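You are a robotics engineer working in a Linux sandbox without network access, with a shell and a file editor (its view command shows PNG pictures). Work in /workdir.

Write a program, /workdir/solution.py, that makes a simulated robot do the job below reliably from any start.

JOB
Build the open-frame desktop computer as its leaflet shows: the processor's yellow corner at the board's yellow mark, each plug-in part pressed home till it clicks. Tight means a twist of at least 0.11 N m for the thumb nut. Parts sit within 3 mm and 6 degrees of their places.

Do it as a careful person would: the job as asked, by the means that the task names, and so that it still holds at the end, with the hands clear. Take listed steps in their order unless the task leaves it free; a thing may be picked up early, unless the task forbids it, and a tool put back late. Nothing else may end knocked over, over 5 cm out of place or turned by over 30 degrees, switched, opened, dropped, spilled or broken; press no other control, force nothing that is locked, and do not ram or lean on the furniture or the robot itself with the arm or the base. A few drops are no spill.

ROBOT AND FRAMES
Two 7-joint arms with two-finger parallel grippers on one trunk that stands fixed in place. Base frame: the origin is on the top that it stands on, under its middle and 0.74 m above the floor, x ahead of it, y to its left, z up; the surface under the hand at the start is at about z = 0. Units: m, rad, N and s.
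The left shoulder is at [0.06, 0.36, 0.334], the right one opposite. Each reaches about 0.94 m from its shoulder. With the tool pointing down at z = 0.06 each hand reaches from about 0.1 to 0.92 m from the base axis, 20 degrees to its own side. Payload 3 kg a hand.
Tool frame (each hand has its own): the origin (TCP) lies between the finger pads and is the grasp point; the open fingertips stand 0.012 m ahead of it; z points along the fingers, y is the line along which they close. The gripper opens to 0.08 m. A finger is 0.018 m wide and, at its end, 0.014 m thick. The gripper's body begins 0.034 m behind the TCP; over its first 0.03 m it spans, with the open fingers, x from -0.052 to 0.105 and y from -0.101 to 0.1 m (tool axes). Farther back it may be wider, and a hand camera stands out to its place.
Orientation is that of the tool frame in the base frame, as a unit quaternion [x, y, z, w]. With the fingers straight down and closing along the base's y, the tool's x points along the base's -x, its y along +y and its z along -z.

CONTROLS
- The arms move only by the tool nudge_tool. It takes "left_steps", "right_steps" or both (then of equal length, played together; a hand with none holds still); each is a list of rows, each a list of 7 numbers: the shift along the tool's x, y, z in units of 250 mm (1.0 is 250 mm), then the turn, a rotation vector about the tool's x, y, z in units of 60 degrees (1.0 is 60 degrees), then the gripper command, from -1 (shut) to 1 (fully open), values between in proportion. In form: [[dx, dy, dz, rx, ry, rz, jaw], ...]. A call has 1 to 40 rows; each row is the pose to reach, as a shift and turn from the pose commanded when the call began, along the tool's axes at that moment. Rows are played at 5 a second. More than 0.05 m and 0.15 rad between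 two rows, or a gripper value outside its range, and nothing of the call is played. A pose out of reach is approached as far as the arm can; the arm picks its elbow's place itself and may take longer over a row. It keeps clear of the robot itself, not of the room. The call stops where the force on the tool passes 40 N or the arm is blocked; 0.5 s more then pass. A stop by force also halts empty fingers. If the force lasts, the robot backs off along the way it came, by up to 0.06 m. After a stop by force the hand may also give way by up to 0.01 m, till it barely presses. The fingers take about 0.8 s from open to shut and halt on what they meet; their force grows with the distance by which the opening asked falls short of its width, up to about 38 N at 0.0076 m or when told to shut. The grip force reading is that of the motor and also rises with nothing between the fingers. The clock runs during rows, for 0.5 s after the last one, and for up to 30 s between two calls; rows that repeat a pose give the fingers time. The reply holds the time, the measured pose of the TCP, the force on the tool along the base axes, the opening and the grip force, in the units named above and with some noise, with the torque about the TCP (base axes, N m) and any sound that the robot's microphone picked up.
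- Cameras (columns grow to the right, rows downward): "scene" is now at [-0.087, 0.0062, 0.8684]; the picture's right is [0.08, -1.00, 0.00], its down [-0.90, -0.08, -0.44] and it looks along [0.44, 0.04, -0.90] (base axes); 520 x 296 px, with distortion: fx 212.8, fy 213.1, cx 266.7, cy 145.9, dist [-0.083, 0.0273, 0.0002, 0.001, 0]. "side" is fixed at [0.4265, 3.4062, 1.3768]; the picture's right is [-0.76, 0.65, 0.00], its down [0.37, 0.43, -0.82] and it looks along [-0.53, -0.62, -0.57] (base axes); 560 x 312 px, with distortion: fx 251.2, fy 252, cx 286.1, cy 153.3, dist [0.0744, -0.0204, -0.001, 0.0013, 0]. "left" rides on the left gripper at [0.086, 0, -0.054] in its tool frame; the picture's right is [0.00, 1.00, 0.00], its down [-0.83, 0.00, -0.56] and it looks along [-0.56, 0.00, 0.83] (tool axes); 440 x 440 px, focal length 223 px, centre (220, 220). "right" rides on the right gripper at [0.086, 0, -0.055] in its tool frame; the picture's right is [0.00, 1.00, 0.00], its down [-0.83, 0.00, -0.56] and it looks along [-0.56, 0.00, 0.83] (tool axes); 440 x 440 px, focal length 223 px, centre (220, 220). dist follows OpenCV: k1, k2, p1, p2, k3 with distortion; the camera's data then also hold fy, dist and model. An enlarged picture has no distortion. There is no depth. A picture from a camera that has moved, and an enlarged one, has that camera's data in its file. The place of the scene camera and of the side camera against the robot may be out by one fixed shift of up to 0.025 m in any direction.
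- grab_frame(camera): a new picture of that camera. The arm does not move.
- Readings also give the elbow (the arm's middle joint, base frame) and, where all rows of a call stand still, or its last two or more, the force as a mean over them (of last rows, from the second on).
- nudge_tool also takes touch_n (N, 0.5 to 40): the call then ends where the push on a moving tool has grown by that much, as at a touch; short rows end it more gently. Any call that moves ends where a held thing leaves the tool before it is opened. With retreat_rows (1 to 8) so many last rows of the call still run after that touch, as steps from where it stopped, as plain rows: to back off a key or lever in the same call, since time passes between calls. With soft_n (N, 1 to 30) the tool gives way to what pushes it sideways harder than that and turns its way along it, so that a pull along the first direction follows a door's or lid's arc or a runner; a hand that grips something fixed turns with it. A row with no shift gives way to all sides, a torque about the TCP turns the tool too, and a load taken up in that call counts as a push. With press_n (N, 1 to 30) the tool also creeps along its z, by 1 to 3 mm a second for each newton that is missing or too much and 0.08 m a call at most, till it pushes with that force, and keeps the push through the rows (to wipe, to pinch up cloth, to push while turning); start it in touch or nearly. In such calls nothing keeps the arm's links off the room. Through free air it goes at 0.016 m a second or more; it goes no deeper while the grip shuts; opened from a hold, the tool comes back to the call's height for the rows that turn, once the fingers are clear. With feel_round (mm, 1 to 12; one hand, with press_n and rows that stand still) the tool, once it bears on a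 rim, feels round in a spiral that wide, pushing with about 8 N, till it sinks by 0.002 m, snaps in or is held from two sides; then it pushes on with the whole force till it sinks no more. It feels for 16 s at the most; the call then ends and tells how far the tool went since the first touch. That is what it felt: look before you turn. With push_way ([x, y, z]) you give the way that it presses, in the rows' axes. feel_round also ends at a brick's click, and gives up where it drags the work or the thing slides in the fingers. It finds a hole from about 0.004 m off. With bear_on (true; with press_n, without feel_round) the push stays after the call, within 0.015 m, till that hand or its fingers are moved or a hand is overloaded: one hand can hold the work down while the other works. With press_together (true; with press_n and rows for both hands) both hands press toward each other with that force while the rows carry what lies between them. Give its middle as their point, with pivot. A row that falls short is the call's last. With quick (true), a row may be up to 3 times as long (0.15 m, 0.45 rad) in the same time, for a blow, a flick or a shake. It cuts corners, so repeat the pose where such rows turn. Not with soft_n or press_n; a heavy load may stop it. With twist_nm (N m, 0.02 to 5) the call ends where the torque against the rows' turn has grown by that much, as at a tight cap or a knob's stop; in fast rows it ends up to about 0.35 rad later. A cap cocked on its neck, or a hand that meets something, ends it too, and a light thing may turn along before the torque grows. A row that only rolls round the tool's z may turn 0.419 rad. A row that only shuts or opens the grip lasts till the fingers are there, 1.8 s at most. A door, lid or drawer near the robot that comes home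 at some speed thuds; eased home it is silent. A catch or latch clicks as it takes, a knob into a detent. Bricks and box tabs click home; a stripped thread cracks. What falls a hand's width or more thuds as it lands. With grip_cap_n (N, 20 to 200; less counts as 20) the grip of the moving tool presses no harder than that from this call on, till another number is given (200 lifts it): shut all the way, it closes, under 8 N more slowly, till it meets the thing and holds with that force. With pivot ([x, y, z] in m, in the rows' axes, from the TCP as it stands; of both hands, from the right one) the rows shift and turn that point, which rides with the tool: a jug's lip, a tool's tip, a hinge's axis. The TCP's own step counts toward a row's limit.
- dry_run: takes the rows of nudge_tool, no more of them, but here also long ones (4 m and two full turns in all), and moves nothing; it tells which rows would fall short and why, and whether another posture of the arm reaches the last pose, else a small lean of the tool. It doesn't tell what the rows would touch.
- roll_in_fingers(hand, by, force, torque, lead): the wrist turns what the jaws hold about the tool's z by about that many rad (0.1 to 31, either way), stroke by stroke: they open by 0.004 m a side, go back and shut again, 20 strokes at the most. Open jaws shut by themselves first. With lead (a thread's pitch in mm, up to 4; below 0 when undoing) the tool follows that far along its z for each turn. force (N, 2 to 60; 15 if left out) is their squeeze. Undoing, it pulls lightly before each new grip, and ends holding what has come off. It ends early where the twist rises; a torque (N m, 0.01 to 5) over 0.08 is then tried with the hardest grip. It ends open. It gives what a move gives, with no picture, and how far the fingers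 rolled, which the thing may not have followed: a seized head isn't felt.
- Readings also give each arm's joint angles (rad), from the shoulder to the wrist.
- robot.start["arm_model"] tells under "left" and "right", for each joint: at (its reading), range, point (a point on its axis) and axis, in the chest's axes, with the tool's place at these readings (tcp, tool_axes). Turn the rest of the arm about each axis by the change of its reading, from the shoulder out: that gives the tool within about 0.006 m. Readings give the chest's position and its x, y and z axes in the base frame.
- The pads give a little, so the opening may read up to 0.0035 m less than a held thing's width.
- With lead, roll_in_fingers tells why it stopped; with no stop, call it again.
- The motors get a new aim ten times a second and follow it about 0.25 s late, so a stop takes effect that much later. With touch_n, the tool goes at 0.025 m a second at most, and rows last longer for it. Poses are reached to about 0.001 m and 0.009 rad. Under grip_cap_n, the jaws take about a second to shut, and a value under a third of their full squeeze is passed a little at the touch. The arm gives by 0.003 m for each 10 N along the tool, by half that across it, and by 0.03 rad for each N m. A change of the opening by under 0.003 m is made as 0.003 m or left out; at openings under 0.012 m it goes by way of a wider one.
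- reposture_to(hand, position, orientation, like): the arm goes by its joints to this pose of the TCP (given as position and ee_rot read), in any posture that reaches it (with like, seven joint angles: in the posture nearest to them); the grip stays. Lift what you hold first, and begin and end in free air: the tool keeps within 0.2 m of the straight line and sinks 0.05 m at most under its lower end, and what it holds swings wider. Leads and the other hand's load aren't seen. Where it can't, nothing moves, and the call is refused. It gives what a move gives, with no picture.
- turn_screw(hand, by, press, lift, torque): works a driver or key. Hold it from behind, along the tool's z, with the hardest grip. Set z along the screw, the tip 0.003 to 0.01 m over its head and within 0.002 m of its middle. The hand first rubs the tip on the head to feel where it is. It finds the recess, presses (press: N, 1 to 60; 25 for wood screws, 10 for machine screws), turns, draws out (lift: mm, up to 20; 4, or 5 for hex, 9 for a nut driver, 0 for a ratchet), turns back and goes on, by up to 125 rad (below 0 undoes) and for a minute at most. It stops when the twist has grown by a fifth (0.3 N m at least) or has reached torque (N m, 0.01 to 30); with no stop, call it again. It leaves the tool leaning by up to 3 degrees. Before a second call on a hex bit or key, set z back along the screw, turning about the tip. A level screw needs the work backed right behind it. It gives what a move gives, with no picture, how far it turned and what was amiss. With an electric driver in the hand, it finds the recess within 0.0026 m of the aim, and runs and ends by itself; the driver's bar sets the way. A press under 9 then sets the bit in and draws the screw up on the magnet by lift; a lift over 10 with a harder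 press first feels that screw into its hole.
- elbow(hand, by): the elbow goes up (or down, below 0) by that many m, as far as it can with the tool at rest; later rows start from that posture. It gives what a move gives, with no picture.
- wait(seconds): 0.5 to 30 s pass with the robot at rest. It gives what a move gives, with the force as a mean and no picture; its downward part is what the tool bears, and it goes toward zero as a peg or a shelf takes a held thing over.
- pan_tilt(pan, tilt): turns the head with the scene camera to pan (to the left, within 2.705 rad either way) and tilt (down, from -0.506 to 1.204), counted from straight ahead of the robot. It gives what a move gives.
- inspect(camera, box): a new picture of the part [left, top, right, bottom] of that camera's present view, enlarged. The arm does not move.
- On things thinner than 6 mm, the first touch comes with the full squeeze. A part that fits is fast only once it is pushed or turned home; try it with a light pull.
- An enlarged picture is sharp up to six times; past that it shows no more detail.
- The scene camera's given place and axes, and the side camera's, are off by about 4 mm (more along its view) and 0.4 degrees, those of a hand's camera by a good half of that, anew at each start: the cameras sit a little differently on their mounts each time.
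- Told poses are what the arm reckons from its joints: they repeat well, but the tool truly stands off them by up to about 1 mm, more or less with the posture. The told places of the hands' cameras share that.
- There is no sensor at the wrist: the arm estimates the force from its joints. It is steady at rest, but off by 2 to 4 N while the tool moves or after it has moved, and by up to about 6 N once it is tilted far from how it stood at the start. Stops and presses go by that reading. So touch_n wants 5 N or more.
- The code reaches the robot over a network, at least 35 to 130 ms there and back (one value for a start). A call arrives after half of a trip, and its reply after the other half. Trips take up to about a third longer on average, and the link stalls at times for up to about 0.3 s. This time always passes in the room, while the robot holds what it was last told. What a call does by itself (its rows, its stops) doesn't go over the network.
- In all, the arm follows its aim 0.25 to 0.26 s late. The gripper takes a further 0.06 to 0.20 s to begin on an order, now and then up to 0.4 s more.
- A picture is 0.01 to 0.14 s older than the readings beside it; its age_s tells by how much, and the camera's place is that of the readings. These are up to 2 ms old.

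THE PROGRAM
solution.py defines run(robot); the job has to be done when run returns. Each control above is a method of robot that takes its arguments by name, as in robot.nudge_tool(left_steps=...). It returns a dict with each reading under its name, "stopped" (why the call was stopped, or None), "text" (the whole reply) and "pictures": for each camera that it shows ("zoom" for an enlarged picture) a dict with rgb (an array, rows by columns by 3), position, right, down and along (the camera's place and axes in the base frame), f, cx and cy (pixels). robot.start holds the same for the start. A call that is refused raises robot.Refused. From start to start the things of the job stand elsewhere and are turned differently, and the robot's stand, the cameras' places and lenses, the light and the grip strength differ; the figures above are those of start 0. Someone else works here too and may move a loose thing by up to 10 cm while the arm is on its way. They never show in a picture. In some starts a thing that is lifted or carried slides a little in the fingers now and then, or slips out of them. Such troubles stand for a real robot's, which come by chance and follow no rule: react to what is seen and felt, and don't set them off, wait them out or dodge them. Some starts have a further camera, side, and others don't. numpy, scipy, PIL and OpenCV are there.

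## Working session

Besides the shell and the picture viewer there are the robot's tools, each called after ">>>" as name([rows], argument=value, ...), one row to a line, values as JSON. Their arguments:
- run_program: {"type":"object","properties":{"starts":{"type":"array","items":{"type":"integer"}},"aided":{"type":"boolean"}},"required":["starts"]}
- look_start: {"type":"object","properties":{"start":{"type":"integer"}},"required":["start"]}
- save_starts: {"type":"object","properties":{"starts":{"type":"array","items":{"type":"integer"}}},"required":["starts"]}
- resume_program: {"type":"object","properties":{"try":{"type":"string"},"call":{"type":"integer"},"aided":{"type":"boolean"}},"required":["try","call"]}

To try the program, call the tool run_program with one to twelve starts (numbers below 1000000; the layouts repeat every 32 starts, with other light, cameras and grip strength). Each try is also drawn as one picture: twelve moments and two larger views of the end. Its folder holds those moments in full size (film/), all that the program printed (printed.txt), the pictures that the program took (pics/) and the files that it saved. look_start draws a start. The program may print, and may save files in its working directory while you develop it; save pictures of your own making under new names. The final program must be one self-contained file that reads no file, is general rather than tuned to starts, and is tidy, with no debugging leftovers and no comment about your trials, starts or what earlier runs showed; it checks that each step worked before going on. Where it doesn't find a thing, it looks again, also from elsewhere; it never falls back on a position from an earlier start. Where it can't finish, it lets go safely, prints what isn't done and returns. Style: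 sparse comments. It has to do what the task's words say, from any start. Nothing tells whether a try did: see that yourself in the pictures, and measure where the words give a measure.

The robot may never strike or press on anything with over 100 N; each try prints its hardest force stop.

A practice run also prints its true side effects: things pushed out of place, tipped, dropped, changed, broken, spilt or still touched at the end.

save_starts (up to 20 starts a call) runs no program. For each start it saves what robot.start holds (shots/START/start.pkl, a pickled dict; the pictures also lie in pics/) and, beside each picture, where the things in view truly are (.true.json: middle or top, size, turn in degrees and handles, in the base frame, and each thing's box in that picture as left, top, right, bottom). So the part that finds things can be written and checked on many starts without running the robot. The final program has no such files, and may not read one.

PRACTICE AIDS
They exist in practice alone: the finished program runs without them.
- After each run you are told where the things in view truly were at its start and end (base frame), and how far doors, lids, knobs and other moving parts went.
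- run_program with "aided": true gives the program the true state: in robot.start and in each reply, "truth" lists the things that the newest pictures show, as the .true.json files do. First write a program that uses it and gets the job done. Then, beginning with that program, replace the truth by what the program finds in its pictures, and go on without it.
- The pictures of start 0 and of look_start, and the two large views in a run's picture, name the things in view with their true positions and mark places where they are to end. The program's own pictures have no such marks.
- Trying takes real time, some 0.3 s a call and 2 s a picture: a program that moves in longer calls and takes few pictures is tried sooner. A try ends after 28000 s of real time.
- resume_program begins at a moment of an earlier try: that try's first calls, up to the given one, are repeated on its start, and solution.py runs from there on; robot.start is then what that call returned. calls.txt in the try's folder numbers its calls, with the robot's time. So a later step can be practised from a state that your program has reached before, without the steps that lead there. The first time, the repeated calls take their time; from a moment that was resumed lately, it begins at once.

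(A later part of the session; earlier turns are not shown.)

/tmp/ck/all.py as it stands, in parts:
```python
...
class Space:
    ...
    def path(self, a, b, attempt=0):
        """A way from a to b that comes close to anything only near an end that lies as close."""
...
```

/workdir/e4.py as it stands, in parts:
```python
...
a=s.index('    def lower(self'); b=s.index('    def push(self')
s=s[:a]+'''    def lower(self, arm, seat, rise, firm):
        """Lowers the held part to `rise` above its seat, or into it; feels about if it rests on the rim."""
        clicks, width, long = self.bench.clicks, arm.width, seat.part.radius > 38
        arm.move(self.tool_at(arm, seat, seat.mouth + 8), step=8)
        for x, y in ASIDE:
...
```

```bash
cd /workdir; ls runs/059_start215/pics | grep png | sort -n | tail -150 | tr '\n' ' '; awk '{print $4}' runs/059_start215/calls.txt | tail -520 | uniq -c | awk '{printf "%s:%s ", $2,$1}' | head -c 5000; grep -n "nudge_tool\|roll_in" runs/059_start215/calls.txt | tail -12
```

```text
1547_zoom.png 1550_zoom.png 1553_zoom.png 1557_zoom.png 1562_zoom.png 1568_zoom.png 1572_zoom.png 1581_zoom.png 1586_zoom.png 1590_zoom.png 1595_zoom.png 1601_zoom.png 1604_zoom.png 1607_zoom.png 1610_zoom.png 1613_zoom.png 1616_zoom.png 1620_zoom.png 1623_zoom.png 1626_zoom.png 1629_zoom.png 1632_zoom.png 1635_zoom.png 1638_zoom.png 1641_zoom.png 1644_zoom.png 1647_zoom.png 1650_zoom.png 1653_zoom.png 1656_zoom.png 1659_zoom.png 1662_zoom.png 1666_zoom.png 1669_zoom.png 1672_zoom.png 1675_zoom.png 1678_zoom.png 1681_zoom.png 1684_zoom.png 1687_zoom.png 1690_zoom.png 1693_zoom.png 1697_zoom.png 1700_zoom.png 1703_zoom.png 1706_zoom.png 1709_zoom.png 1712_zoom.png 1716_zoom.png 1719_zoom.png 1722_zoom.png 1725_zoom.png 1728_zoom.png 1733_zoom.png 1737_zoom.png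 1743_zoom.png 1746_zoom.png 1749_zoom.png 1752_zoom.png 1755_zoom.png 1759_zoom.png 1762_zoom.png 1765_zoom.png 1768_zoom.png 1771_zoom.png 1774_zoom.png 1779_zoom.png 1782_zoom.png 1786_zoom.png 1791_zoom.png 1795_zoom.png 1804_zoom.png 1844_zoom.png 1883_zoom.png 1891_zoom.png 1909_zoom.png 1913_zoom.png 1916_zoom.png 1920_zoom.png 1929_zoom.png 1932_zoom.png 1936_zoom.png 1940_zoom.png 1943_zoom.png 1947_zoom.png 1951_zoom.png 1956_zoom.png 1960_zoom.png 1966_zoom.png 1971_zoom.png 1974_zoom.png 1977_zoom.png 1980_zoom.png 1983_zoom.png 1986_zoom.png 1990_zoom.png 1993_zoom.png 1996_zoom.png 1999_zoom.png 2002_zoom.png 2005_zoom.png 2008_zoom.png 2011_zoom.png 2014_zoom.png 2017_zoom.png 2020_zoom.png 2023_zoom.png 2026_zoom.png 2029_zoom.png 2032_zoom.png 2035_zoom.png 2038_zoom.png 2041_zoom.png 2044_zoom.png 2047_zoom.png 2050_zoom.png 2055_zoom.png 2058_zoom.png 2061_zoom.png 2064_zoom.png 2069_zoom.png 2072_zoom.png 2075_zoom.png 2078_zoom.png 2081_zoom.png 2084_zoom.png 2089_zoom.png 2094_zoom.png 2103_zoom.png 2106_zoom.png 2109_zoom.png 2112_zoom.png 2115_zoom.png 2118_zoom.png 2121_zoom.png 2126_zoom.png 2129_zoom.png 2132_zoom.png 2135_zoom.png 2138_zoom.png 2141_zoom.png 2144_zoom.png 2147_zoom.png 2150_zoom.png 2153_zoom.png 2156_zoom.png 2159_zoom.png 2162_zoom.png 2166_zoom.png 2170_zoom.png reposture_to:1 wait:1 inspect:1 reposture_to:1 wait:1 inspect:1 reposture_to:1 wait:1 inspect:1 reposture_to:2 wait:1 inspect:1 reposture_to:1 wait:1 inspect:1 reposture_to:1 wait:1 inspect:1 reposture_to:1 wait:1 inspect:1 reposture_to:1 wait:1 inspect:1 reposture_to:1 wait:1 inspect:1 reposture_to:1 wait:1 inspect:1 reposture_to:1 wait:1 inspect:1 reposture_to:1 wait:1 inspect:1 reposture_to:1 wait:1 inspect:1 reposture_to:1 wait:1 inspect:1 reposture_to:1 wait:1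 inspect:1 reposture_to:1 wait:1 inspect:1 reposture_to:1 wait:1 inspect:1 reposture_to:1 wait:1 inspect:1 reposture_to:1 wait:1 inspect:1 reposture_to:1 wait:1 inspect:1 reposture_to:1 wait:1 inspect:1 reposture_to:1 wait:1 inspect:1 reposture_to:1 wait:1 inspect:1 reposture_to:1 wait:1 inspect:1 reposture_to:1 wait:1 inspect:1 reposture_to:1 wait:1 inspect:1 reposture_to:1 wait:1 inspect:1 reposture_to:1 wait:1 inspect:1 reposture_to:2 wait:1 inspect:1 reposture_to:1 wait:1 inspect:1 reposture_to:1 wait:1 inspect:1 reposture_to:1 wait:1 inspect:1 reposture_to:1 wait:1 inspect:1 reposture_to:1 wait:1 inspect:1 reposture_to:2 wait:1 inspect:1 reposture_to:1 wait:1 inspect:1 reposture_to:1 wait:1 inspect:1 reposture_to:1 wait:1 inspect:1 reposture_to:1 wait:1 inspect:1 reposture_to:3 wait:1 inspect:1 reposture_to:2 wait:1 inspect:1 reposture_to:3 wait:1 inspect:1 reposture_to:1 wait:1 inspect:1 reposture_to:1 wait:1 inspect:1 reposture_to:1 wait:1 inspect:1 reposture_to:1 wait:1 inspect:1 reposture_to:2 wait:1 inspect:1 reposture_to:1 wait:1 inspect:1 reposture_to:1 wait:1 inspect:1 reposture_to:1 wait:1 inspect:1 reposture_to:1 wait:1 inspect:1 reposture_to:1 wait:1 inspect:1 reposture_to:3 wait:1 inspect:1 reposture_to:1 wait:1 inspect:1 reposture_to:2 wait:1 inspect:1 reposture_to:3 wait:1 inspect:1 reposture_to:2 wait:1 inspect:1 reposture_to:5 wait:1 inspect:1 nudge_tool:1 reposture_to:8 nudge_tool:1 reposture_to:2 nudge_tool:1 reposture_to:3 nudge_tool:2 reposture_to:9 wait:1 inspect:1 reposture_to:2 nudge_tool:2 reposture_to:12 nudge_tool:1 reposture_to:1 nudge_tool:1 reposture_to:3 nudge_tool:2 reposture_to:1 wait:1 inspect:1 reposture_to:6 wait:1 inspect:1 reposture_to:3 nudge_tool:3 reposture_to:4 wait:1 inspect:1 reposture_to:2 wait:1 inspect:1 reposture_to:1 wait:1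 inspect:1 reposture_to:2 wait:1 inspect:1 reposture_to:2 wait:1 inspect:1 reposture_to:1 wait:1 inspect:1 reposture_to:2 wait:1 inspect:1 reposture_to:2 wait:1 inspect:1 reposture_to:1 wait:1 inspect:1 reposture_to:2 wait:1 inspect:1 reposture_to:2 wait:1 inspect:1 reposture_to:3 wait:1 inspect:1 reposture_to:2 wait:1 inspect:1 reposture_to:3 wait:1 inspect:1 reposture_to:3 wait:1 inspect:1 reposture_to:1 wait:1 inspect:1 reposture_to:1 wait:1 inspect:1 reposture_to:1 wait:1 inspect:1 reposture_to:1 wait:1 inspect:1 reposture_to:1 wait:1 inspect:1 reposture_to:2 wait:1 inspect:1 reposture_to:1 wait:1 inspect:1 reposture_to:1 wait:1 inspect:1 reposture_to:1 wait:1 inspect:1 reposture_to:1 wait:1 inspect:1 reposture_to:1 wait:1 inspect:1 reposture_to:1 wait:1 inspect:1 reposture_to:1 wait:1 inspect:1 reposture_to:1 wait:1 inspect:1 reposture_to:1 wait:1 inspect:1 reposture_to:1 wait:1 inspect:1 reposture_to:1 wait:1 inspect:1 reposture_to:1 wait:1 inspect:1 reposture_to:1 wait:1 inspect:1 reposture_to:1 wait:1 inspect:1 reposture_to:1 wait:1 inspect:1 reposture_to:1 wait:1 inspect:1 reposture_to:1 wait:1 inspect:1 reposture_to:1 wait:1 inspect:1 reposture_to:1 wait:1 inspect:1 reposture_to:1 wait:1 inspect:1 reposture_to:3 wait:1 inspect:1 reposture_to:1 wait:1 inspect:1 reposture_to:1 wait:1 inspect:1 reposture_to:1 wait:1 inspect:1 reposture_to:3 wait:1 inspect:1 reposture_to:1 wait:1 inspect:1 reposture_to:1 wait:1 inspect:1 reposture_to:1 wait:1 inspect:1 reposture_to:1 wait:1 inspect:1 reposture_to:1 wait:1 inspect:1 reposture_to:3 wait:1 inspect:1 reposture_to:2 wait:1 inspect:1 reposture_to:2 wait:1 inspect:1 reposture_to:1 wait:1 inspect:1 reposture_to:1 wait:1 inspect:1 reposture_to:1 wait:1 inspect:1 reposture_to:1 wait:1 inspect:1 reposture_to:1 wait:1 inspect:1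 reposture_to:1 wait:1 inspect:1 reposture_to:3 wait:1 inspect:1 reposture_to:1 wait:1 inspect:1 reposture_to:1 wait:1 inspect:1 reposture_to:1 wait:1 inspect:1 reposture_to:1 wait:1 inspect:1 reposture_to:1 wait:1 inspect:1 reposture_to:1 wait:1 inspect:1 reposture_to:1 wait:1 inspect:1 reposture_to:1 wait:1 inspect:1 reposture_to:1 wait:1 inspect:1 reposture_to:1 wait:1 inspect:1 reposture_to:1 wait:1 inspect:1 reposture_to:1 wait:1 inspect:1 reposture_to:2 wait:1 inspect:1 reposture_to:2 wait:1 inspect:1 reposture_to:2 1711:1711 2979.7 s nudge_tool
1715:1715 2984.6 s nudge_tool
1716:1716 2988.0 s nudge_tool
1730:1730 3016.4 s nudge_tool
1731:1731 3019.5 s nudge_tool
1744:1744 3046.8 s nudge_tool
1746:1746 3049.7 s nudge_tool
1750:1750 3054.4 s nudge_tool
1751:1751 3057.5 s nudge_tool
1766:1766 3084.4 s nudge_tool
1767:1767 3085.3 s nudge_tool
1768:1768 3086.3 s nudge_tool
```

```bash
cd /workdir; sed -n 286,470p dev/p7_job.py
```

```text
    def plan(self, thing, seat, attempt):
        """Direct, by way of the other hand, or first to a roomier place, whichever is easiest."""
        planner = Planner(self.bench, thing)
        if thing.part.turns == 0 and abs(thing.T[2, 2]) < 0.4:
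            plan = planner.righting()
            return plan if plan.cost < 9 else min(plan, planner.rough(), key=lambda option: option.cost)
        plan, least = planner.direct(seat), planner.least(seat, *self.bench.arms)
        if plan.cost > least + 8:
            plan = min(plan, planner.relayed(seat), key=lambda option: option.cost)
        excess = plan.cost - least - 5.5 * (plan.second is not None)
        allowed = 5 + 6 * self.moves + 8 * (thing.on is not None) - 3 * max(0, attempt - 2)
        if excess > allowed:
            rough = planner.rough()
            log('excess', excess, allowed, 'rough', rough.cost)  #dbg
            plan = rough if rough.cost + allowed - 3 < excess else plan
        return plan

    def take(self, thing, seat):
        self.at_hand = thing
        for attempt in range(9):
            plan = self.plan(thing, seat, attempt)
            if plan.arm is None:
                break
            arm, grip = plan.arm, plan.grip
            log('plan', thing.part.name, plan.cost, arm.side, 'grip', show(grip.T), 'depth', grip.depth, 'open', plan.opening, show(plan.tool), plan.second and show(plan.second.T))  #dbg
            thing.put(plan.tool @ inv(grip.T), thing.on)
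            if self.grasp(arm, thing, grip, plan.opening):
                arm.move(shifted(arm.aim, z=30), touch_n=25)
                arm.rise()
                if grip.rough:
                    self.moves += 1
                    self.put_down(arm)
                self.regard(arm)
                return arm if plan.second is None else self.hand_over(arm, seat)
        if seat is self.seats[0] and not thing.doubtful:
            self.make_room(thing)
        if thing.on is None:
            self.shove(thing)
        raise Trouble(f'no grip on the {thing.part.name}')

    def shove(self, thing):
        """Slides the thing out of a cramped place, to be found anew; returns only if there is no way to do so."""
        arm, tool, shift = Planner(self.bench, thing).shove()
        if arm and self.viewpoint(arm, tool, 30):
            log('SHOVE', arm.side, show(tool), shift)  #dbg
            arm.open_to(0)
            if self.come_near(arm, tool @ pose(z=-30)):
                if arm.move(tool, step=4, touch_n=7):
                    arm.move(shifted(tool, *shift), step=4, touch_n=7)
                thing.put(shifted(thing.T, *(arm.T - tool)[:2, 3]), None)
                arm.move(arm.aim @ pose(z=-40), step=8)
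                raise Lost

    def make_room(self, thing):
        """Lays aside the loose part that keeps the hand from the thing."""
        needed = {seat.part for seat in self.seats} - {PAD}
        loose = [other for other in self.bench.things
                 if other is not thing and other.part in needed and not other.fitted]
        loose.sort(key=lambda other: other.part.shape.distance(apply(inv(other.T), thing.points)).min())
        self.bench.refused = []
        for other in loose[:3]:
            if Planner(self.bench, thing, without=[other]).rough().arm:
                log('MAKE ROOM', other.part.name)  #dbg
                seat = next(seat for seat in self.seats[::-1] if seat.part is other.part)
                self.put_down(self.take(other, seat), thing)

    def examine(self, arm, thing, grip, opening):
        """Looks at the thing and its neighbours from two places; tells whether the grip still suits."""
        planned, back = thing.T @ grip.T, grip.depth + 18
        leans = (7, 14, 21) if thing.part in (PROCESSOR, CARD) and thing.on is None else ()
        views, offered = [arm.frame_on(thing.points, 14)], thing.on is arm.other
        if not (offered or self.locate(thing, views, 9, leans) or self.locate(thing, views, 12, (), 4)):
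            if thing.on is self.bench.holder and self.bench.find_base(thing.on) > 4:
                return False
            raise Lost
        thing.doubtful = False
        for other in self.bench.things:
            if (other is not thing and other.on is None and other.part is not REST and other.part.radius < 100
                    and clearance(hand_shape(round(opening)), planned, [(other.part.shape, other.T)]) < 5):
                self.locate(other, [arm.frame_on(other.points, 10)], 4.5)
        tool = thing.T @ grip.T
        if not near(tool, planned, 20, 14):
            return False
        if not self.come_near(arm, tool @ pose(z=-back)):
            self.bench.refused.append((arm, tool))
            return False
        if not self.locate(thing, views + [arm.frame_on(thing.points, 8)], 3):
            if offered:
                return False
            raise Lost
        tool = thing.T @ grip.T
        log('room', room_for(tool, opening, self.bench.standing(thing)))  #dbg
        if offered and between(arm.other.grip, grip) < -1:
            return False
        return near(tool, planned, 20, 14) and room_for(tool, opening, self.bench.standing(thing)) > -0.3

    def grasp(self, arm, thing, grip, opening):
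        arm.open_to(max(opening, 50))
        if self.viewpoint(arm, thing.T @ grip.T, grip.depth + 18):
            if not self.examine(arm, thing, grip, opening):
                return False
            tool = thing.T @ grip.T
            arm.open_to(opening)
            arm.move(tool @ pose(z=-grip.depth - 6), tool, step=4, touch_n=7)
            if near(arm.T, tool, np.clip(0.3 * grip.depth, 1.5, 3.5), 2):
                self.ease(arm)
                arm.open_to(0)
                log('width', arm.width, 'for', grip.width, 'N', arm.squeeze, untwist(inv(tool) @ arm.T)[:3])  #dbg
                askew = 4 if thing.on is arm.other and thing.part.turns else 1.5
                if (-0.6 * grip.width if grip.rough else -3.5) < arm.width - grip.width < askew:
                    self.attach(arm, thing, grip)
                    return True
                if arm.width < 0.7 and thing.on is not arm.other:
                    self.bench.refused.append((arm, tool))
                    arm.open_to(opening)
                    arm.move(arm.aim @ pose(z=-grip.depth - 18), step=8)
                    raise Lost
                arm.open_to(opening)
            log('MISSED', untwist(inv(tool) @ arm.T))  #dbg
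            arm.move(arm.aim @ pose(z=-grip.depth - 18), step=8)
        self.bench.refused.append((arm, thing.T @ grip.T))
        return False

    def attach(self, arm, thing, grip):
        """The pads centre the part and square it."""
        off = untwist(inv(arm.T) @ thing.T @ grip.T) * (1, 0, 1, 0, thing.part.radius > 15, 0)
        picked = thing.T, arm.aim @ pose(ry=grip.tip)
        thing.origin, arm.attitude = (thing.origin, arm.home) if thing.on is arm.other else picked
        thing.local, thing.on = twist(off) @ inv(grip.T), arm
        if grip.rough:
            thing.local = shifted(thing.local, y=-apply(thing.local, thing.part.body.mean(1))[1])

    def hand_over(self, giver, seat):
        thing, taker = giver.held, giver.other
        seconds = Planner(self.bench, thing).seconds(seat, taker)
        for attempt in range(4):
            cost, grip = min(((cost + tightness(between(giver.grip, second) + 0.7), second)
                              for cost, second in seconds),
                             key=lambda pair: pair[0], default=(np.inf, None))
            taker.park()
            before, meetings = thing.local, self.meetings(giver, grip) if np.isfinite(cost) else []
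            if not meetings:
                break
            T, q = meetings[attempt % len(meetings)]
            if not giver.go(T @ inv(before), q):
                continue
            self.regard(giver)
            steady = near(before, thing.local, 15, 10) and between(giver.grip, grip) > -0.7
            if steady and self.grasp(taker, thing, grip, grip.width + 10):
                giver.open_to(loosened(giver.width + 2))
                giver.move(giver.aim @ pose(z=-40), step=8)
                giver.glide(giver.aim @ pose(z=-70))
                giver.park()
                self.regard(taker)
                return taker
        taker.park()
        self.put_down(giver)

    def meetings(self, giver, grip):
        """Poses of the held part at which the other hand can take it, with the giver's joint angles."""
        thing, taker = giver.held, giver.other
        turns = Rotation.random(4000, random_state=0).as_matrix()
        liking = sum(turns @ G[:3, 2] @ unit(np.array([0.3, -np.sign(arm.home[1, 3]), -1]))
                     for arm, G in ((giver, inv(thing.local)), (taker, grip.T)))
        options = []
        for k, i in enumerate(np.argsort(-liking)[:240:8]):
            T = pose(380 + 60 * (k % 2), 0, 220 + 60 * (k % 3))
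            T[:3, :3] = turns[i]
            T = T @ pose(*-thing.part.shape.middle)
            cost, q = giver.posture(T @ inv(thing.local), giver.space(taker.q), True, False)
            if q is not None:
                options.append((cost + taker.posture(T @ grip.T, taker.space(q, False), False, False)[0], T, q))
        options.sort(key=lambda option: option[0])
        log('meetings', np.array([o[0] for o in options]))  #dbg
        return [(T, q) for cost, T, q in options[:3] if np.isfinite(cost)]

    def put_down(self, arm, away=None):
        """Lays the held part on a free patch of the bench, to be found anew; if it can, as it was picked up."""
        thing, bench = arm.held, self.bench
        log('PUT DOWN', thing.part.name)  #dbg
        bench.use(arm)
        spots = np.r_[300.0, 0, 10] + grid((260, 500, 0), 20)
        free = np.min([box_distance(spots, *b) for b in bench.boxes() + bench.room]
                      + [ball_distance(spots, STAND) - 100], 0)
```

```bash
cd /workdir; python3 - <<'E'
import cv2,glob,os,numpy as np
fs=sorted(glob.glob('runs/059_start215/pics/*.png'),key=lambda f:int(os.path.basename(f).split('_')[0]))
sel=[f for f in fs if 1540<=int(os.path.basename(f).split('_')[0])<=1625]+[f for f in fs if 1780<=int(os.path.basename(f).split('_')[0])<=1975]
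print(len(sel))
ims=[]
for f in sel[:48]:
    im=cv2.imread(f); s=240/max(im.shape[:2]); im=cv2.resize(im,None,fx=s,fy=s,interpolation=cv2.INTER_AREA)
    c=np.zeros((240,240,3),np.uint8); c[:im.shape[0],:im.shape[1]]=im
    cv2.putText(c,os.path.basename(f)[:4],(4,16),0,0.55,(0,0,255),2); ims.append(c)
while len(ims)%8: ims.append(np.zeros((240,240,3),np.uint8))
cv2.imwrite('/tmp/a.png',np.vstack([np.hstack(ims[i:i+8]) for i in range(0,len(ims),8)]))
E
```

```text
45
```

View /tmp/a.png

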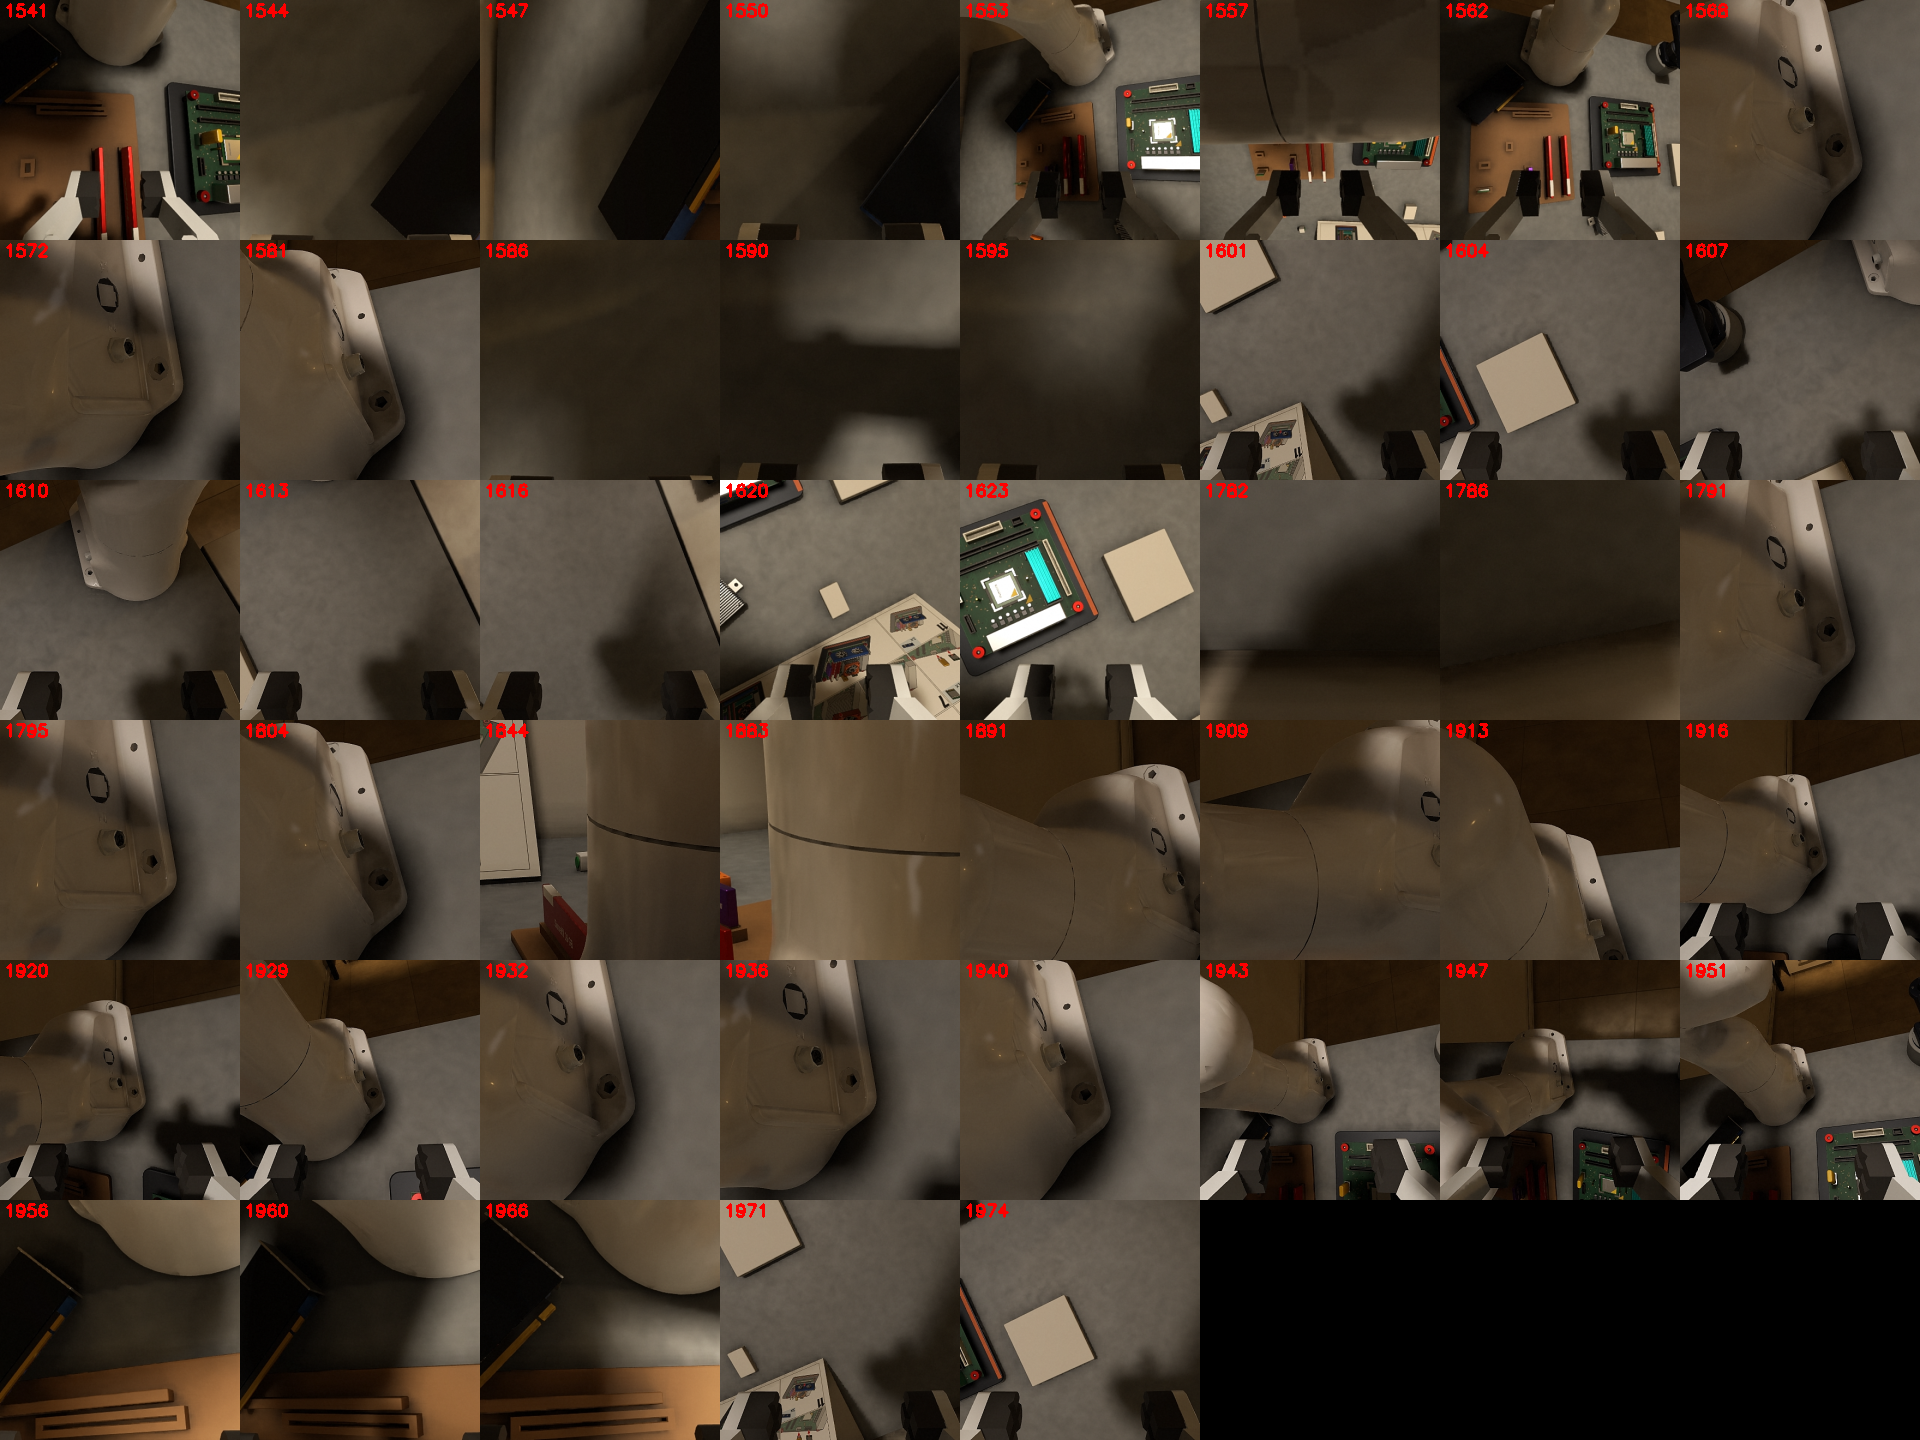

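```bash
cd /workdir; python3 - <<'E'
import cv2,glob,os,numpy as np
fs=sorted(glob.glob('runs/059_start215/pics/*.png'),key=lambda f:int(os.path.basename(f).split('_')[0]))
sel=[f for f in fs if int(os.path.basename(f).split('_')[0])<=1541][-48:]
ims=[]
for f in sel[:48]:
    im=cv2.imread(f); s=240/max(im.shape[:2]); im=cv2.resize(im,None,fx=s,fy=s,interpolation=cv2.INTER_AREA)
    c=np.zeros((240,240,3),np.uint8); c[:im.shape[0],:im.shape[1]]=im
    cv2.putText(c,os.path.basename(f)[:4],(4,16),0,0.55,(0,0,255),2); ims.append(c)
while len(ims)%8: ims.append(np.zeros((240,240,3),np.uint8))
cv2.imwrite('/tmp/a.png',np.vstack([np.hstack(ims[i:i+8]) for i in range(0,len(ims),8)]))
E
cat dev/p2_stray.py
```

```text
# ---------------------------------------------------------------- finding a part that may lie any way up

class Relief:
    """The heights of the known things, on a grid over the bench."""
    GRAIN = 2.0

    def __init__(self, things, bounds):
        self.origin = bounds[0]
        x, y = np.meshgrid(*(np.arange(a, b, self.GRAIN) for a, b in bounds.T), indexing='ij')
        self.points = np.stack([x, y, 0 * x], -1)
        for shape, T in things:
            corners = apply(T, shape.points)[:, :2]
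            under = ((self.points[..., :2] > corners.min(0)) & (self.points[..., :2] < corners.max(0))).all(-1)
            eye = np.r_[corners.mean(0), 1e5]
            rays = unit(self.points[under] * (1, 1, 0) - eye)
            far = shape.cast(apply(inv(T), eye), rays @ T[:3, :3])[0]
            self.points[under, 2] = np.maximum(self.points[under, 2], eye[2] + rays[:, 2] * far)
        self.heights = cv2.erode(self.points[..., 2].astype(np.float32), np.ones((3, 3)))

    def gap(self, P):
        """How far each set of points could sink."""
        i, j = np.moveaxis(np.round((P[..., :2] - self.origin) / self.GRAIN).astype(int), -1, 0)
        n, m = self.heights.shape
        return (P[..., 2] - self.heights[i.clip(0, n - 1), j.clip(0, m - 1)]).min(-1)


@functools.lru_cache(None)
def skin(part):
    """Points spread over the part, from its middle, with their paints and their normals scaled by area."""
    half, rows = part.shape.half, []
    counts = np.ceil(2 * half / np.sqrt(half @ np.roll(half, 1) / 28)).astype(int).clip(2)
    for axis, side in itertools.product(range(3), (-1, 1)):
        cuts = [(2 * np.arange(n) + 1 - n) / n * h if k != axis else [0] for k, (n, h) in enumerate(zip(counts, half))]
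        way, cell = side * np.eye(3)[axis], np.delete(2 * half / counts, axis).prod()
        rays = unit(np.array(list(itertools.product(*cuts))) - 1e5 * way)
        far, paint, _ = part.shape.cast(part.shape.middle + 1e5 * way, rays)
        rows += [np.r_[1e5 * way + d * ray, cell * way, p] for d, ray, p in zip(far, rays, paint) if np.isfinite(d)]
    rows = np.array(rows, np.float32)
    return rows[:, :3], rows[:, 3:6], rows[:, 6].astype(int)


class Trace:
    """Where in a view each of a part's paints shows, unexplained by the known things, in patches of its size."""

    def __init__(self, view, part):
        sight, self.view = Sight(view), view
        uv = np.stack(np.meshgrid(*(np.arange(0, n, 2.0) for n in view.size)), -1)
        tones, under = sight.at(uv)
        under = np.where(KNOWN[under], under, PAINTS.index('black'))
        other = np.min([np.where(cv2.dilate(np.uint8(under == p), np.ones((5, 5))), paint_distance(tones, p), 6)
                        for p in np.unique(under)], 0)
        self.far = sight.far[sight.cell(uv)]
        self.maps = np.zeros((len(PAINTS), *under.shape), np.float32)
        for p in np.unique(part.shape.paint[KNOWN[part.shape.paint]]):
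            self.maps[p] = np.clip((other - paint_distance(tones, p)) / 4, -1, 1) * min(1.0, 0.4 + norm(TONES[p, 1:]))
        if FINS in part.shape.paint:
            finned = np.float32(likeness(tones, FINS, under))
            self.maps[FINS] = 0.6 * cv2.morphologyEx(finned, cv2.MORPH_OPEN, np.ones((8, 8)))
        span = 3.5 * np.sqrt(np.sort(part.shape.half)[1:].prod())
        side = int(span * view.f / norm(view.on_level(view.size / 2, 10) - view.T[:3, 3])) | 1
        for shows in self.maps:
            sprawl = cv2.blur(np.maximum(shows, 0), (side, side))
            shows *= np.where(shows > 0, np.clip(1.5 - sprawl / 0.3, 0, 1), 1)

    def cells(self, P):
        """The points' places in the maps, and whether they are in sight."""
        uv = self.view.project(P)
        j, i = np.moveaxis((uv / 2 + 0.5).astype(int).clip(0, np.array(self.far.shape[::-1]) - 1), -1, 0)
        return i, j, self.view.inside(uv) & (norm(P - self.view.T[:3, 3], axis=-1) < self.far[i, j] + 6)


def traces_on(relief, traces, part):
    """The places where the part's paints show most."""
    P = relief.points + (0, 0, 1.5 * part.shape.half.min())
    total, count = np.zeros(P.shape[:2]), 0.7
    for trace in traces:
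        i, j, seen = trace.cells(P)
        total, count = total + seen * trace.maps.max(0)[i, j], count + seen
    size = int(np.sort(part.shape.half)[1] / relief.GRAIN) * 2 + 1
    heat = cv2.GaussianBlur(total / count * (P[..., 2] < 110), (0, 0), size / 3)
    tops = np.argwhere(heat >= cv2.dilate(heat, np.ones((2 * size + 1, 2 * size + 1))))
    return [P[i, j] for i, j in sorted(tops, key=lambda ij: -heat[ij[0], ij[1]])[:6] if heat[i, j] > 0.25 * heat.max()]


def shown(traces, part, R, middles):
    """How well the part's paints show if it is turned by each of R about each of these middles."""
    points, normals, paints = skin(part)
    P, total = points @ R.transpose(0, 2, 1) + middles[:, None], 0.0
    for trace in traces:
        i, j, seen = trace.cells(P)
        area = np.maximum(0, (unit(trace.view.T[:3, 3] - middles)[:, None] @ R)[:, 0] @ normals.T)
        total += (seen * area * trace.maps[paints, i, j]).sum(1)
    return total / (np.abs(normals).sum() / 6 * max(1, len(traces)))


def settle(relief, traces, part, place, reach, count=1500):
    """Lets many poses round the place compete; gives the best for each way up as (score, pose)."""
    traces = [trace for trace in traces if trace.cells(place + (0, 0, 20))[2]][:4]
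    rng, lying = np.random.default_rng(0), Rotation.from_matrix([T[:3, :3] for T in ANY_WAY])

    def judged(turns, spots):
        R = turns.as_matrix().astype(np.float32)
        points = skin(part)[0] @ R.transpose(0, 2, 1) + spots[:, None] * (1, 1, 0)
        middles = spots - np.outer(relief.gap(points), (0, 0, 1))
        unlikely = 0.006 * np.abs(spots[:, 2]) + 0.03 * (1 - np.abs(R[:, 2]).max(1)) ** 0.5
        return shown(traces, part, R, middles) - unlikely, middles

    yaws = Rotation.from_rotvec(np.outer(rng.uniform(0, 7, 3 * count), (0, 0, 1)))
    turns = yaws * lying[rng.integers(6, size=3 * count)]
    turns = Rotation.from_rotvec(rng.normal(size=(3 * count, 3)) * rng.choice((0, 0.3), (3 * count, 1))) * turns
    spots = np.r_[place[:2], 0] + rng.normal(size=(3 * count, 3)) * (reach / 2, reach / 2, 0)
    for spread in 0.2 * 0.72 ** np.arange(8):
        scores, _ = judged(turns, spots)
        ups = (turns.as_matrix()[:, 2] @ lying.as_matrix()[:, 2].T).argmax(1)
        best = np.concatenate([ids[np.argsort(-scores[ids])[:int(100 * spread) + 2]]
                               for ids in map(np.flatnonzero, ups == np.c_[:6])])
        heirs, noise = np.resize(best, count), rng.normal(size=(count, 6)) * spread * (np.c_[:count] >= len(best))
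        noise *= rng.random((count, 6)) < 0.6
        turns = Rotation.from_rotvec(noise[:, :3] * min(2, 35 / part.radius + 0.4)) * turns[heirs]
        spots = spots[heirs] + noise[:, 3:] * (20 + part.radius / 4)
    turns, spots = turns[:len(best)], spots[:len(best)]
    (scores, middles), found = judged(turns, spots), []
    for k in np.argsort(-scores):
        T = pose(*middles[k]) @ twist(np.r_[0, 0, 0, turns[k].as_rotvec(degrees=True)]) @ pose(*-part.shape.middle)
        if all(T[2, :3] @ other[2, :3] < 0.9 for _, other in found):
            found.append((scores[k], T))
    return found


def flattened(relief, part, T):
    """The pose next to T in which the part lies level on what is under it."""
    middle, up = apply(T, part.shape.middle), np.eye(3)[np.abs(T[2, :3]).argmax()] * np.sign(T[2, :3])
    if part.turns == 0 and abs(T[2, 2]) < 0.7:
        up = unit(T[2, :3] * (1, 1, 0))
    turn = Rotation.align_vectors([(0, 0, 1)], [T[:3, :3] @ up])[0].as_rotvec(degrees=True)
    T = pose(*middle) @ twist(np.r_[0, 0, 0, turn]) @ pose(*-middle) @ T
    return shifted(T, z=-relief.gap(apply(T, np.vstack([part.shape.points, part.shape.middle + skin(part)[0]]))))


def pin_down(relief, views, part, place, hints=()):
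    """The part's pose from close views of the place, with a score; `hints` are poses that it may well have."""
    traces, starts, options = [Trace(view, part) for view in views], [], []
    found = settle(relief, traces, part, place, 6 + part.radius / 3)
    for guess in [T for score, T in found[:4] if score > 0.5 * found[0][0]]:
        for T in [guess] + [guess @ turn for turn in part.rivals if (guess @ turn)[2, :3] @ guess[2, :3] > 0.7]:
            level = flattened(relief, part, T)
            starts.append((T, (3, 3, 0), (3, 3, 3, 6, 6, 5), 0))
            if near(level @ pose(*part.shape.middle), T @ pose(*part.shape.middle), 7, 25):
                starts.append((level, (3, 3, 0), (3, 3, 0.4, 0, 0, 5), 0.06))
    starts += [(T, (6, 6, 6), (3, 3, 3, 2, 2, 3), 0.04) for T in hints]
    for T, spans, free, bonus in starts:
        middle, spin = apply(T, part.shape.middle), min(5.0, 130 / part.radius)
        guesses = [turned(T, middle, rz=k * spin) for k in range(-3, 4) if part.turns or abs(T[2, 2]) < 0.9 or k == 0]
        fit = search(part.shape, guesses, views, grid(spans, 1.5), free, 'table', 1.6, pose(*middle))
        paints = shown(traces, part, fit.T[None, :3, :3], apply(fit.T, [part.shape.middle]))[0]
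        paints = np.clip(paints, 0.3 if part in DRAB else -1, 1.2)
        options.append((fit.score + bonus + 0.5 * paints - 0.3 * off_colour(part.shape, fit.T, views), fit.T))
        log('    option', paints, fit.score, options[-1][0], bonus, show(fit.T))  #dbg
    return max(options, key=lambda option: option[0], default=(0, None))
```

View /tmp/a.png

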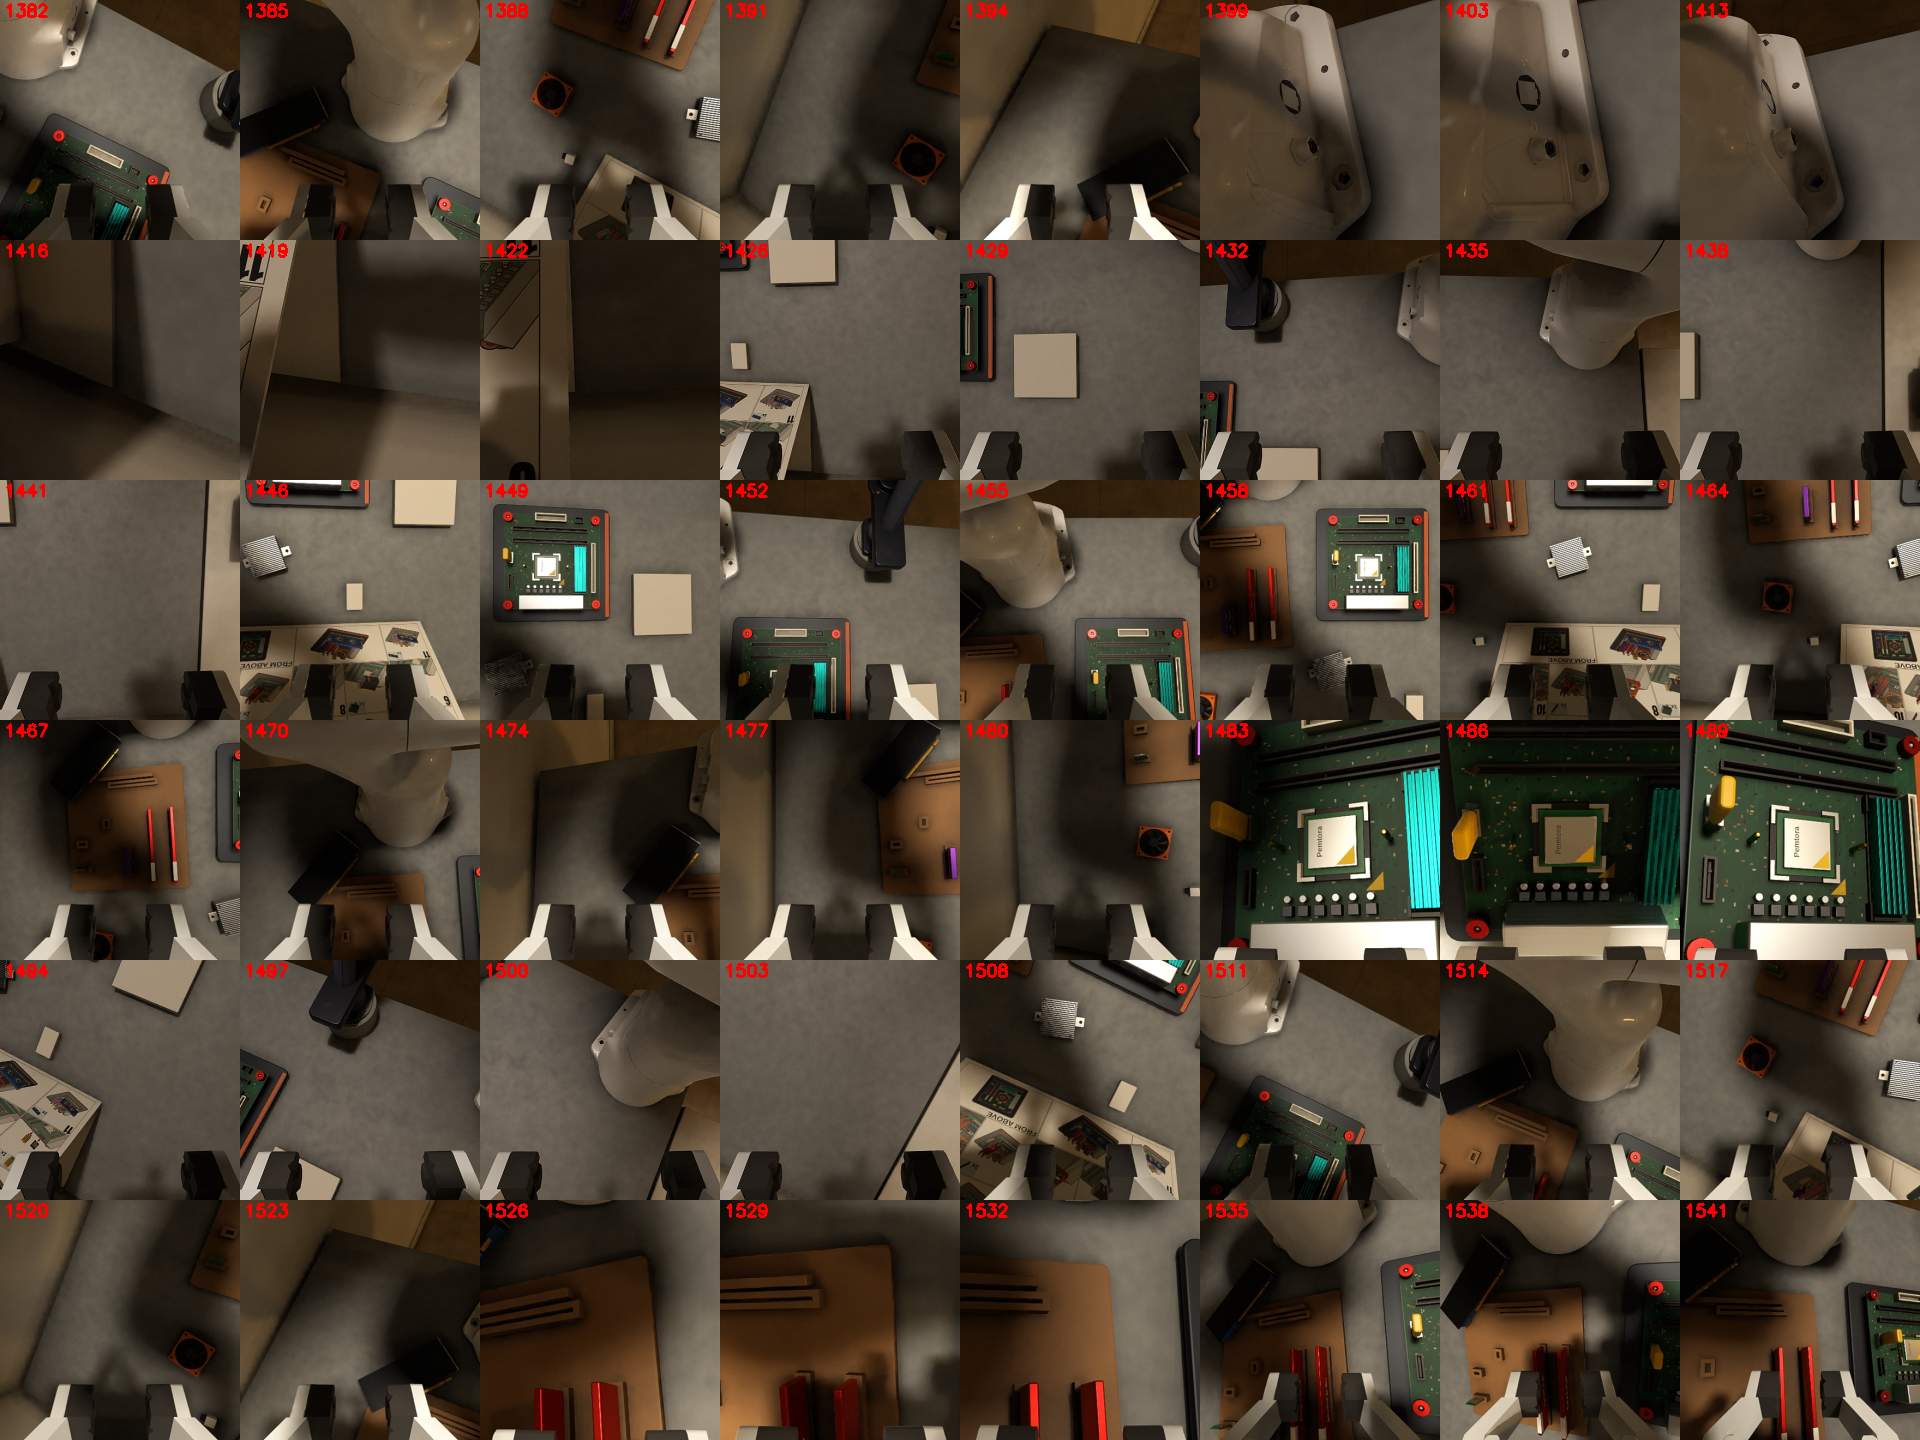

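```bash
cd /workdir; python3 - <<'E'
import cv2,glob,os,numpy as np
fs=sorted(glob.glob('runs/059_start215/pics/*.png'),key=lambda f:int(os.path.basename(f).split('_')[0]))
sel=[f for f in fs if int(os.path.basename(f).split('_')[0])<1382][-64:]
ims=[]
for f in sel:
    im=cv2.imread(f); s=240/max(im.shape[:2]); im=cv2.resize(im,None,fx=s,fy=s,interpolation=cv2.INTER_AREA)
    im=np.uint8(255*(im/255.)**0.7)
    c=np.zeros((240,240,3),np.uint8); c[:im.shape[0],:im.shape[1]]=im
    cv2.putText(c,os.path.basename(f)[:4],(4,16),0,0.55,(0,0,255),2); ims.append(c)
while len(ims)%8: ims.append(np.zeros((240,240,3),np.uint8))
cv2.imwrite('/tmp/a.png',np.vstack([np.hstack(ims[i:i+8]) for i in range(0,len(ims),8)]))
E
```

```text
(no output)
```

View /tmp/a.png

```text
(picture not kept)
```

```bash
cd /workdir; grep -n "HOLDER\|STOCKED\|QUARTERS" dev/p*.py | head -30; cat dev/ck.py; ls runs/059_start215/pics | grep png | sort -n | head -24 | tr '\n' ' '; sed -n '/^def search/,/^def /p' dev/p1_fit.py; cat runs/059_start215/pics/$(ls runs/059_start215/pics | grep json | sort -n | sed -n 8p) | head -c 700
```

```text
dev/p2_parts.py:8:FLIPS, QUARTERS = [pose(rx=180), pose(ry=180), pose(rz=180)], [pose(rz=90), pose(rz=180), pose(rz=270)]
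dev/p2_parts.py:96:HOLDER = Part('card holder', holder_solids(), step=2.5)
dev/p2_parts.py:107:                 (-16.5, 16.5, -16.5, 16.5, 1.4, 4.5), rivals=QUARTERS, step=1)
dev/p2_parts.py:141:IN_HOLDER = [(MEMORY, pose(-88, 35, 9)), (MEMORY, pose(-50, 35, 9)), (POWER, pose(-5, 60, 9)),
dev/p2_parts.py:143:STOCKED = Part('card holder', HOLDER.shape.solids + [s.moved(T) for part, T in IN_HOLDER for s in part.shape.solids],
dev/p5_bench.py:90:            found = {part: self.big_thing(part, close) for part in (FRAME, BOARD, STOCKED)}
dev/p5_bench.py:102:        self.holder = self.add(HOLDER, found[STOCKED][1])
dev/p5_bench.py:103:        for part, T in IN_HOLDER:
dev/p7_job.py:25:    return max([T] + [T @ turn for turn in QUARTERS], key=yellowness)
import glob,os,sys
os.makedirs('/tmp/ck',exist_ok=True)
_src=''.join(open(p).read() for p in sorted(glob.glob('/workdir/dev/p[0-9]_*.py')))+'\n'+open('/workdir/dev/dev.py').read().replace("open('log.txt', 'w')","sys.stdout")
open('/tmp/ck/all.py','w').write(_src); exec(compile(_src,'/tmp/ck/all.py','exec'))
class Dummy: n=0
def state(run,label): return restore(open(f'/workdir/runs/{run}/ck_{label}.pk','rb').read(),Dummy())
exec(open('/workdir/dev/plot.py').read())
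000_left.png 000_right.png 000_scene.png 000_side.png 006_zoom.png 009_zoom.png 014_zoom.png 018_zoom.png 020_zoom.png 021_zoom.png 025_zoom.png 031_zoom.png 035_zoom.png 038_zoom.png 042_zoom.png 047_zoom.png 050_zoom.png 054_zoom.png 057_zoom.png 061_zoom.png 064_zoom.png 071_zoom.png 074_zoom.png 078_zoom.png def search(shape, guesses, views, shifts, free, ground='any', grain=1.0, frame=None, tries=3):
    """Tries each guess at each shift and refines the best few."""
    ranked = []
    for T in guesses:
        scores = scan(shape, T, views, shifts, ground, grain)
        for _ in range(max(1, tries // len(guesses))):
            best = shifts[scores.argmax()]
            ranked.append((scores.max(), shifted(T, *best)))
            scores[norm(shifts[:, :2] - best[:2], axis=1) < 1.5 * grain] = 0
    ranked.sort(key=lambda pair: -pair[0])
    reach = tuple(r for r in (4.0, 2.5) if r < 1.6 * grain) + (1.5, 0.8, 0.5, 0.4)
    fits = [refine(shape, T, views, free, ground, frame, reach) for score, T in ranked[:tries]
            if score >= ranked[0][0] - abs(ranked[0][0]) / 2]
    return max(fits, key=lambda fit: fit.score)


{"position": [0.1653, -0.3601, 0.5157], "right": [0.0028, 1.0, -0.003], "down": [0.694, 0.0003, 0.72], "along": [0.72, -0.0041, -0.694], "f": 468.0, "cx": 220.0, "cy": 37.2, "age_s": 0.021}
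```

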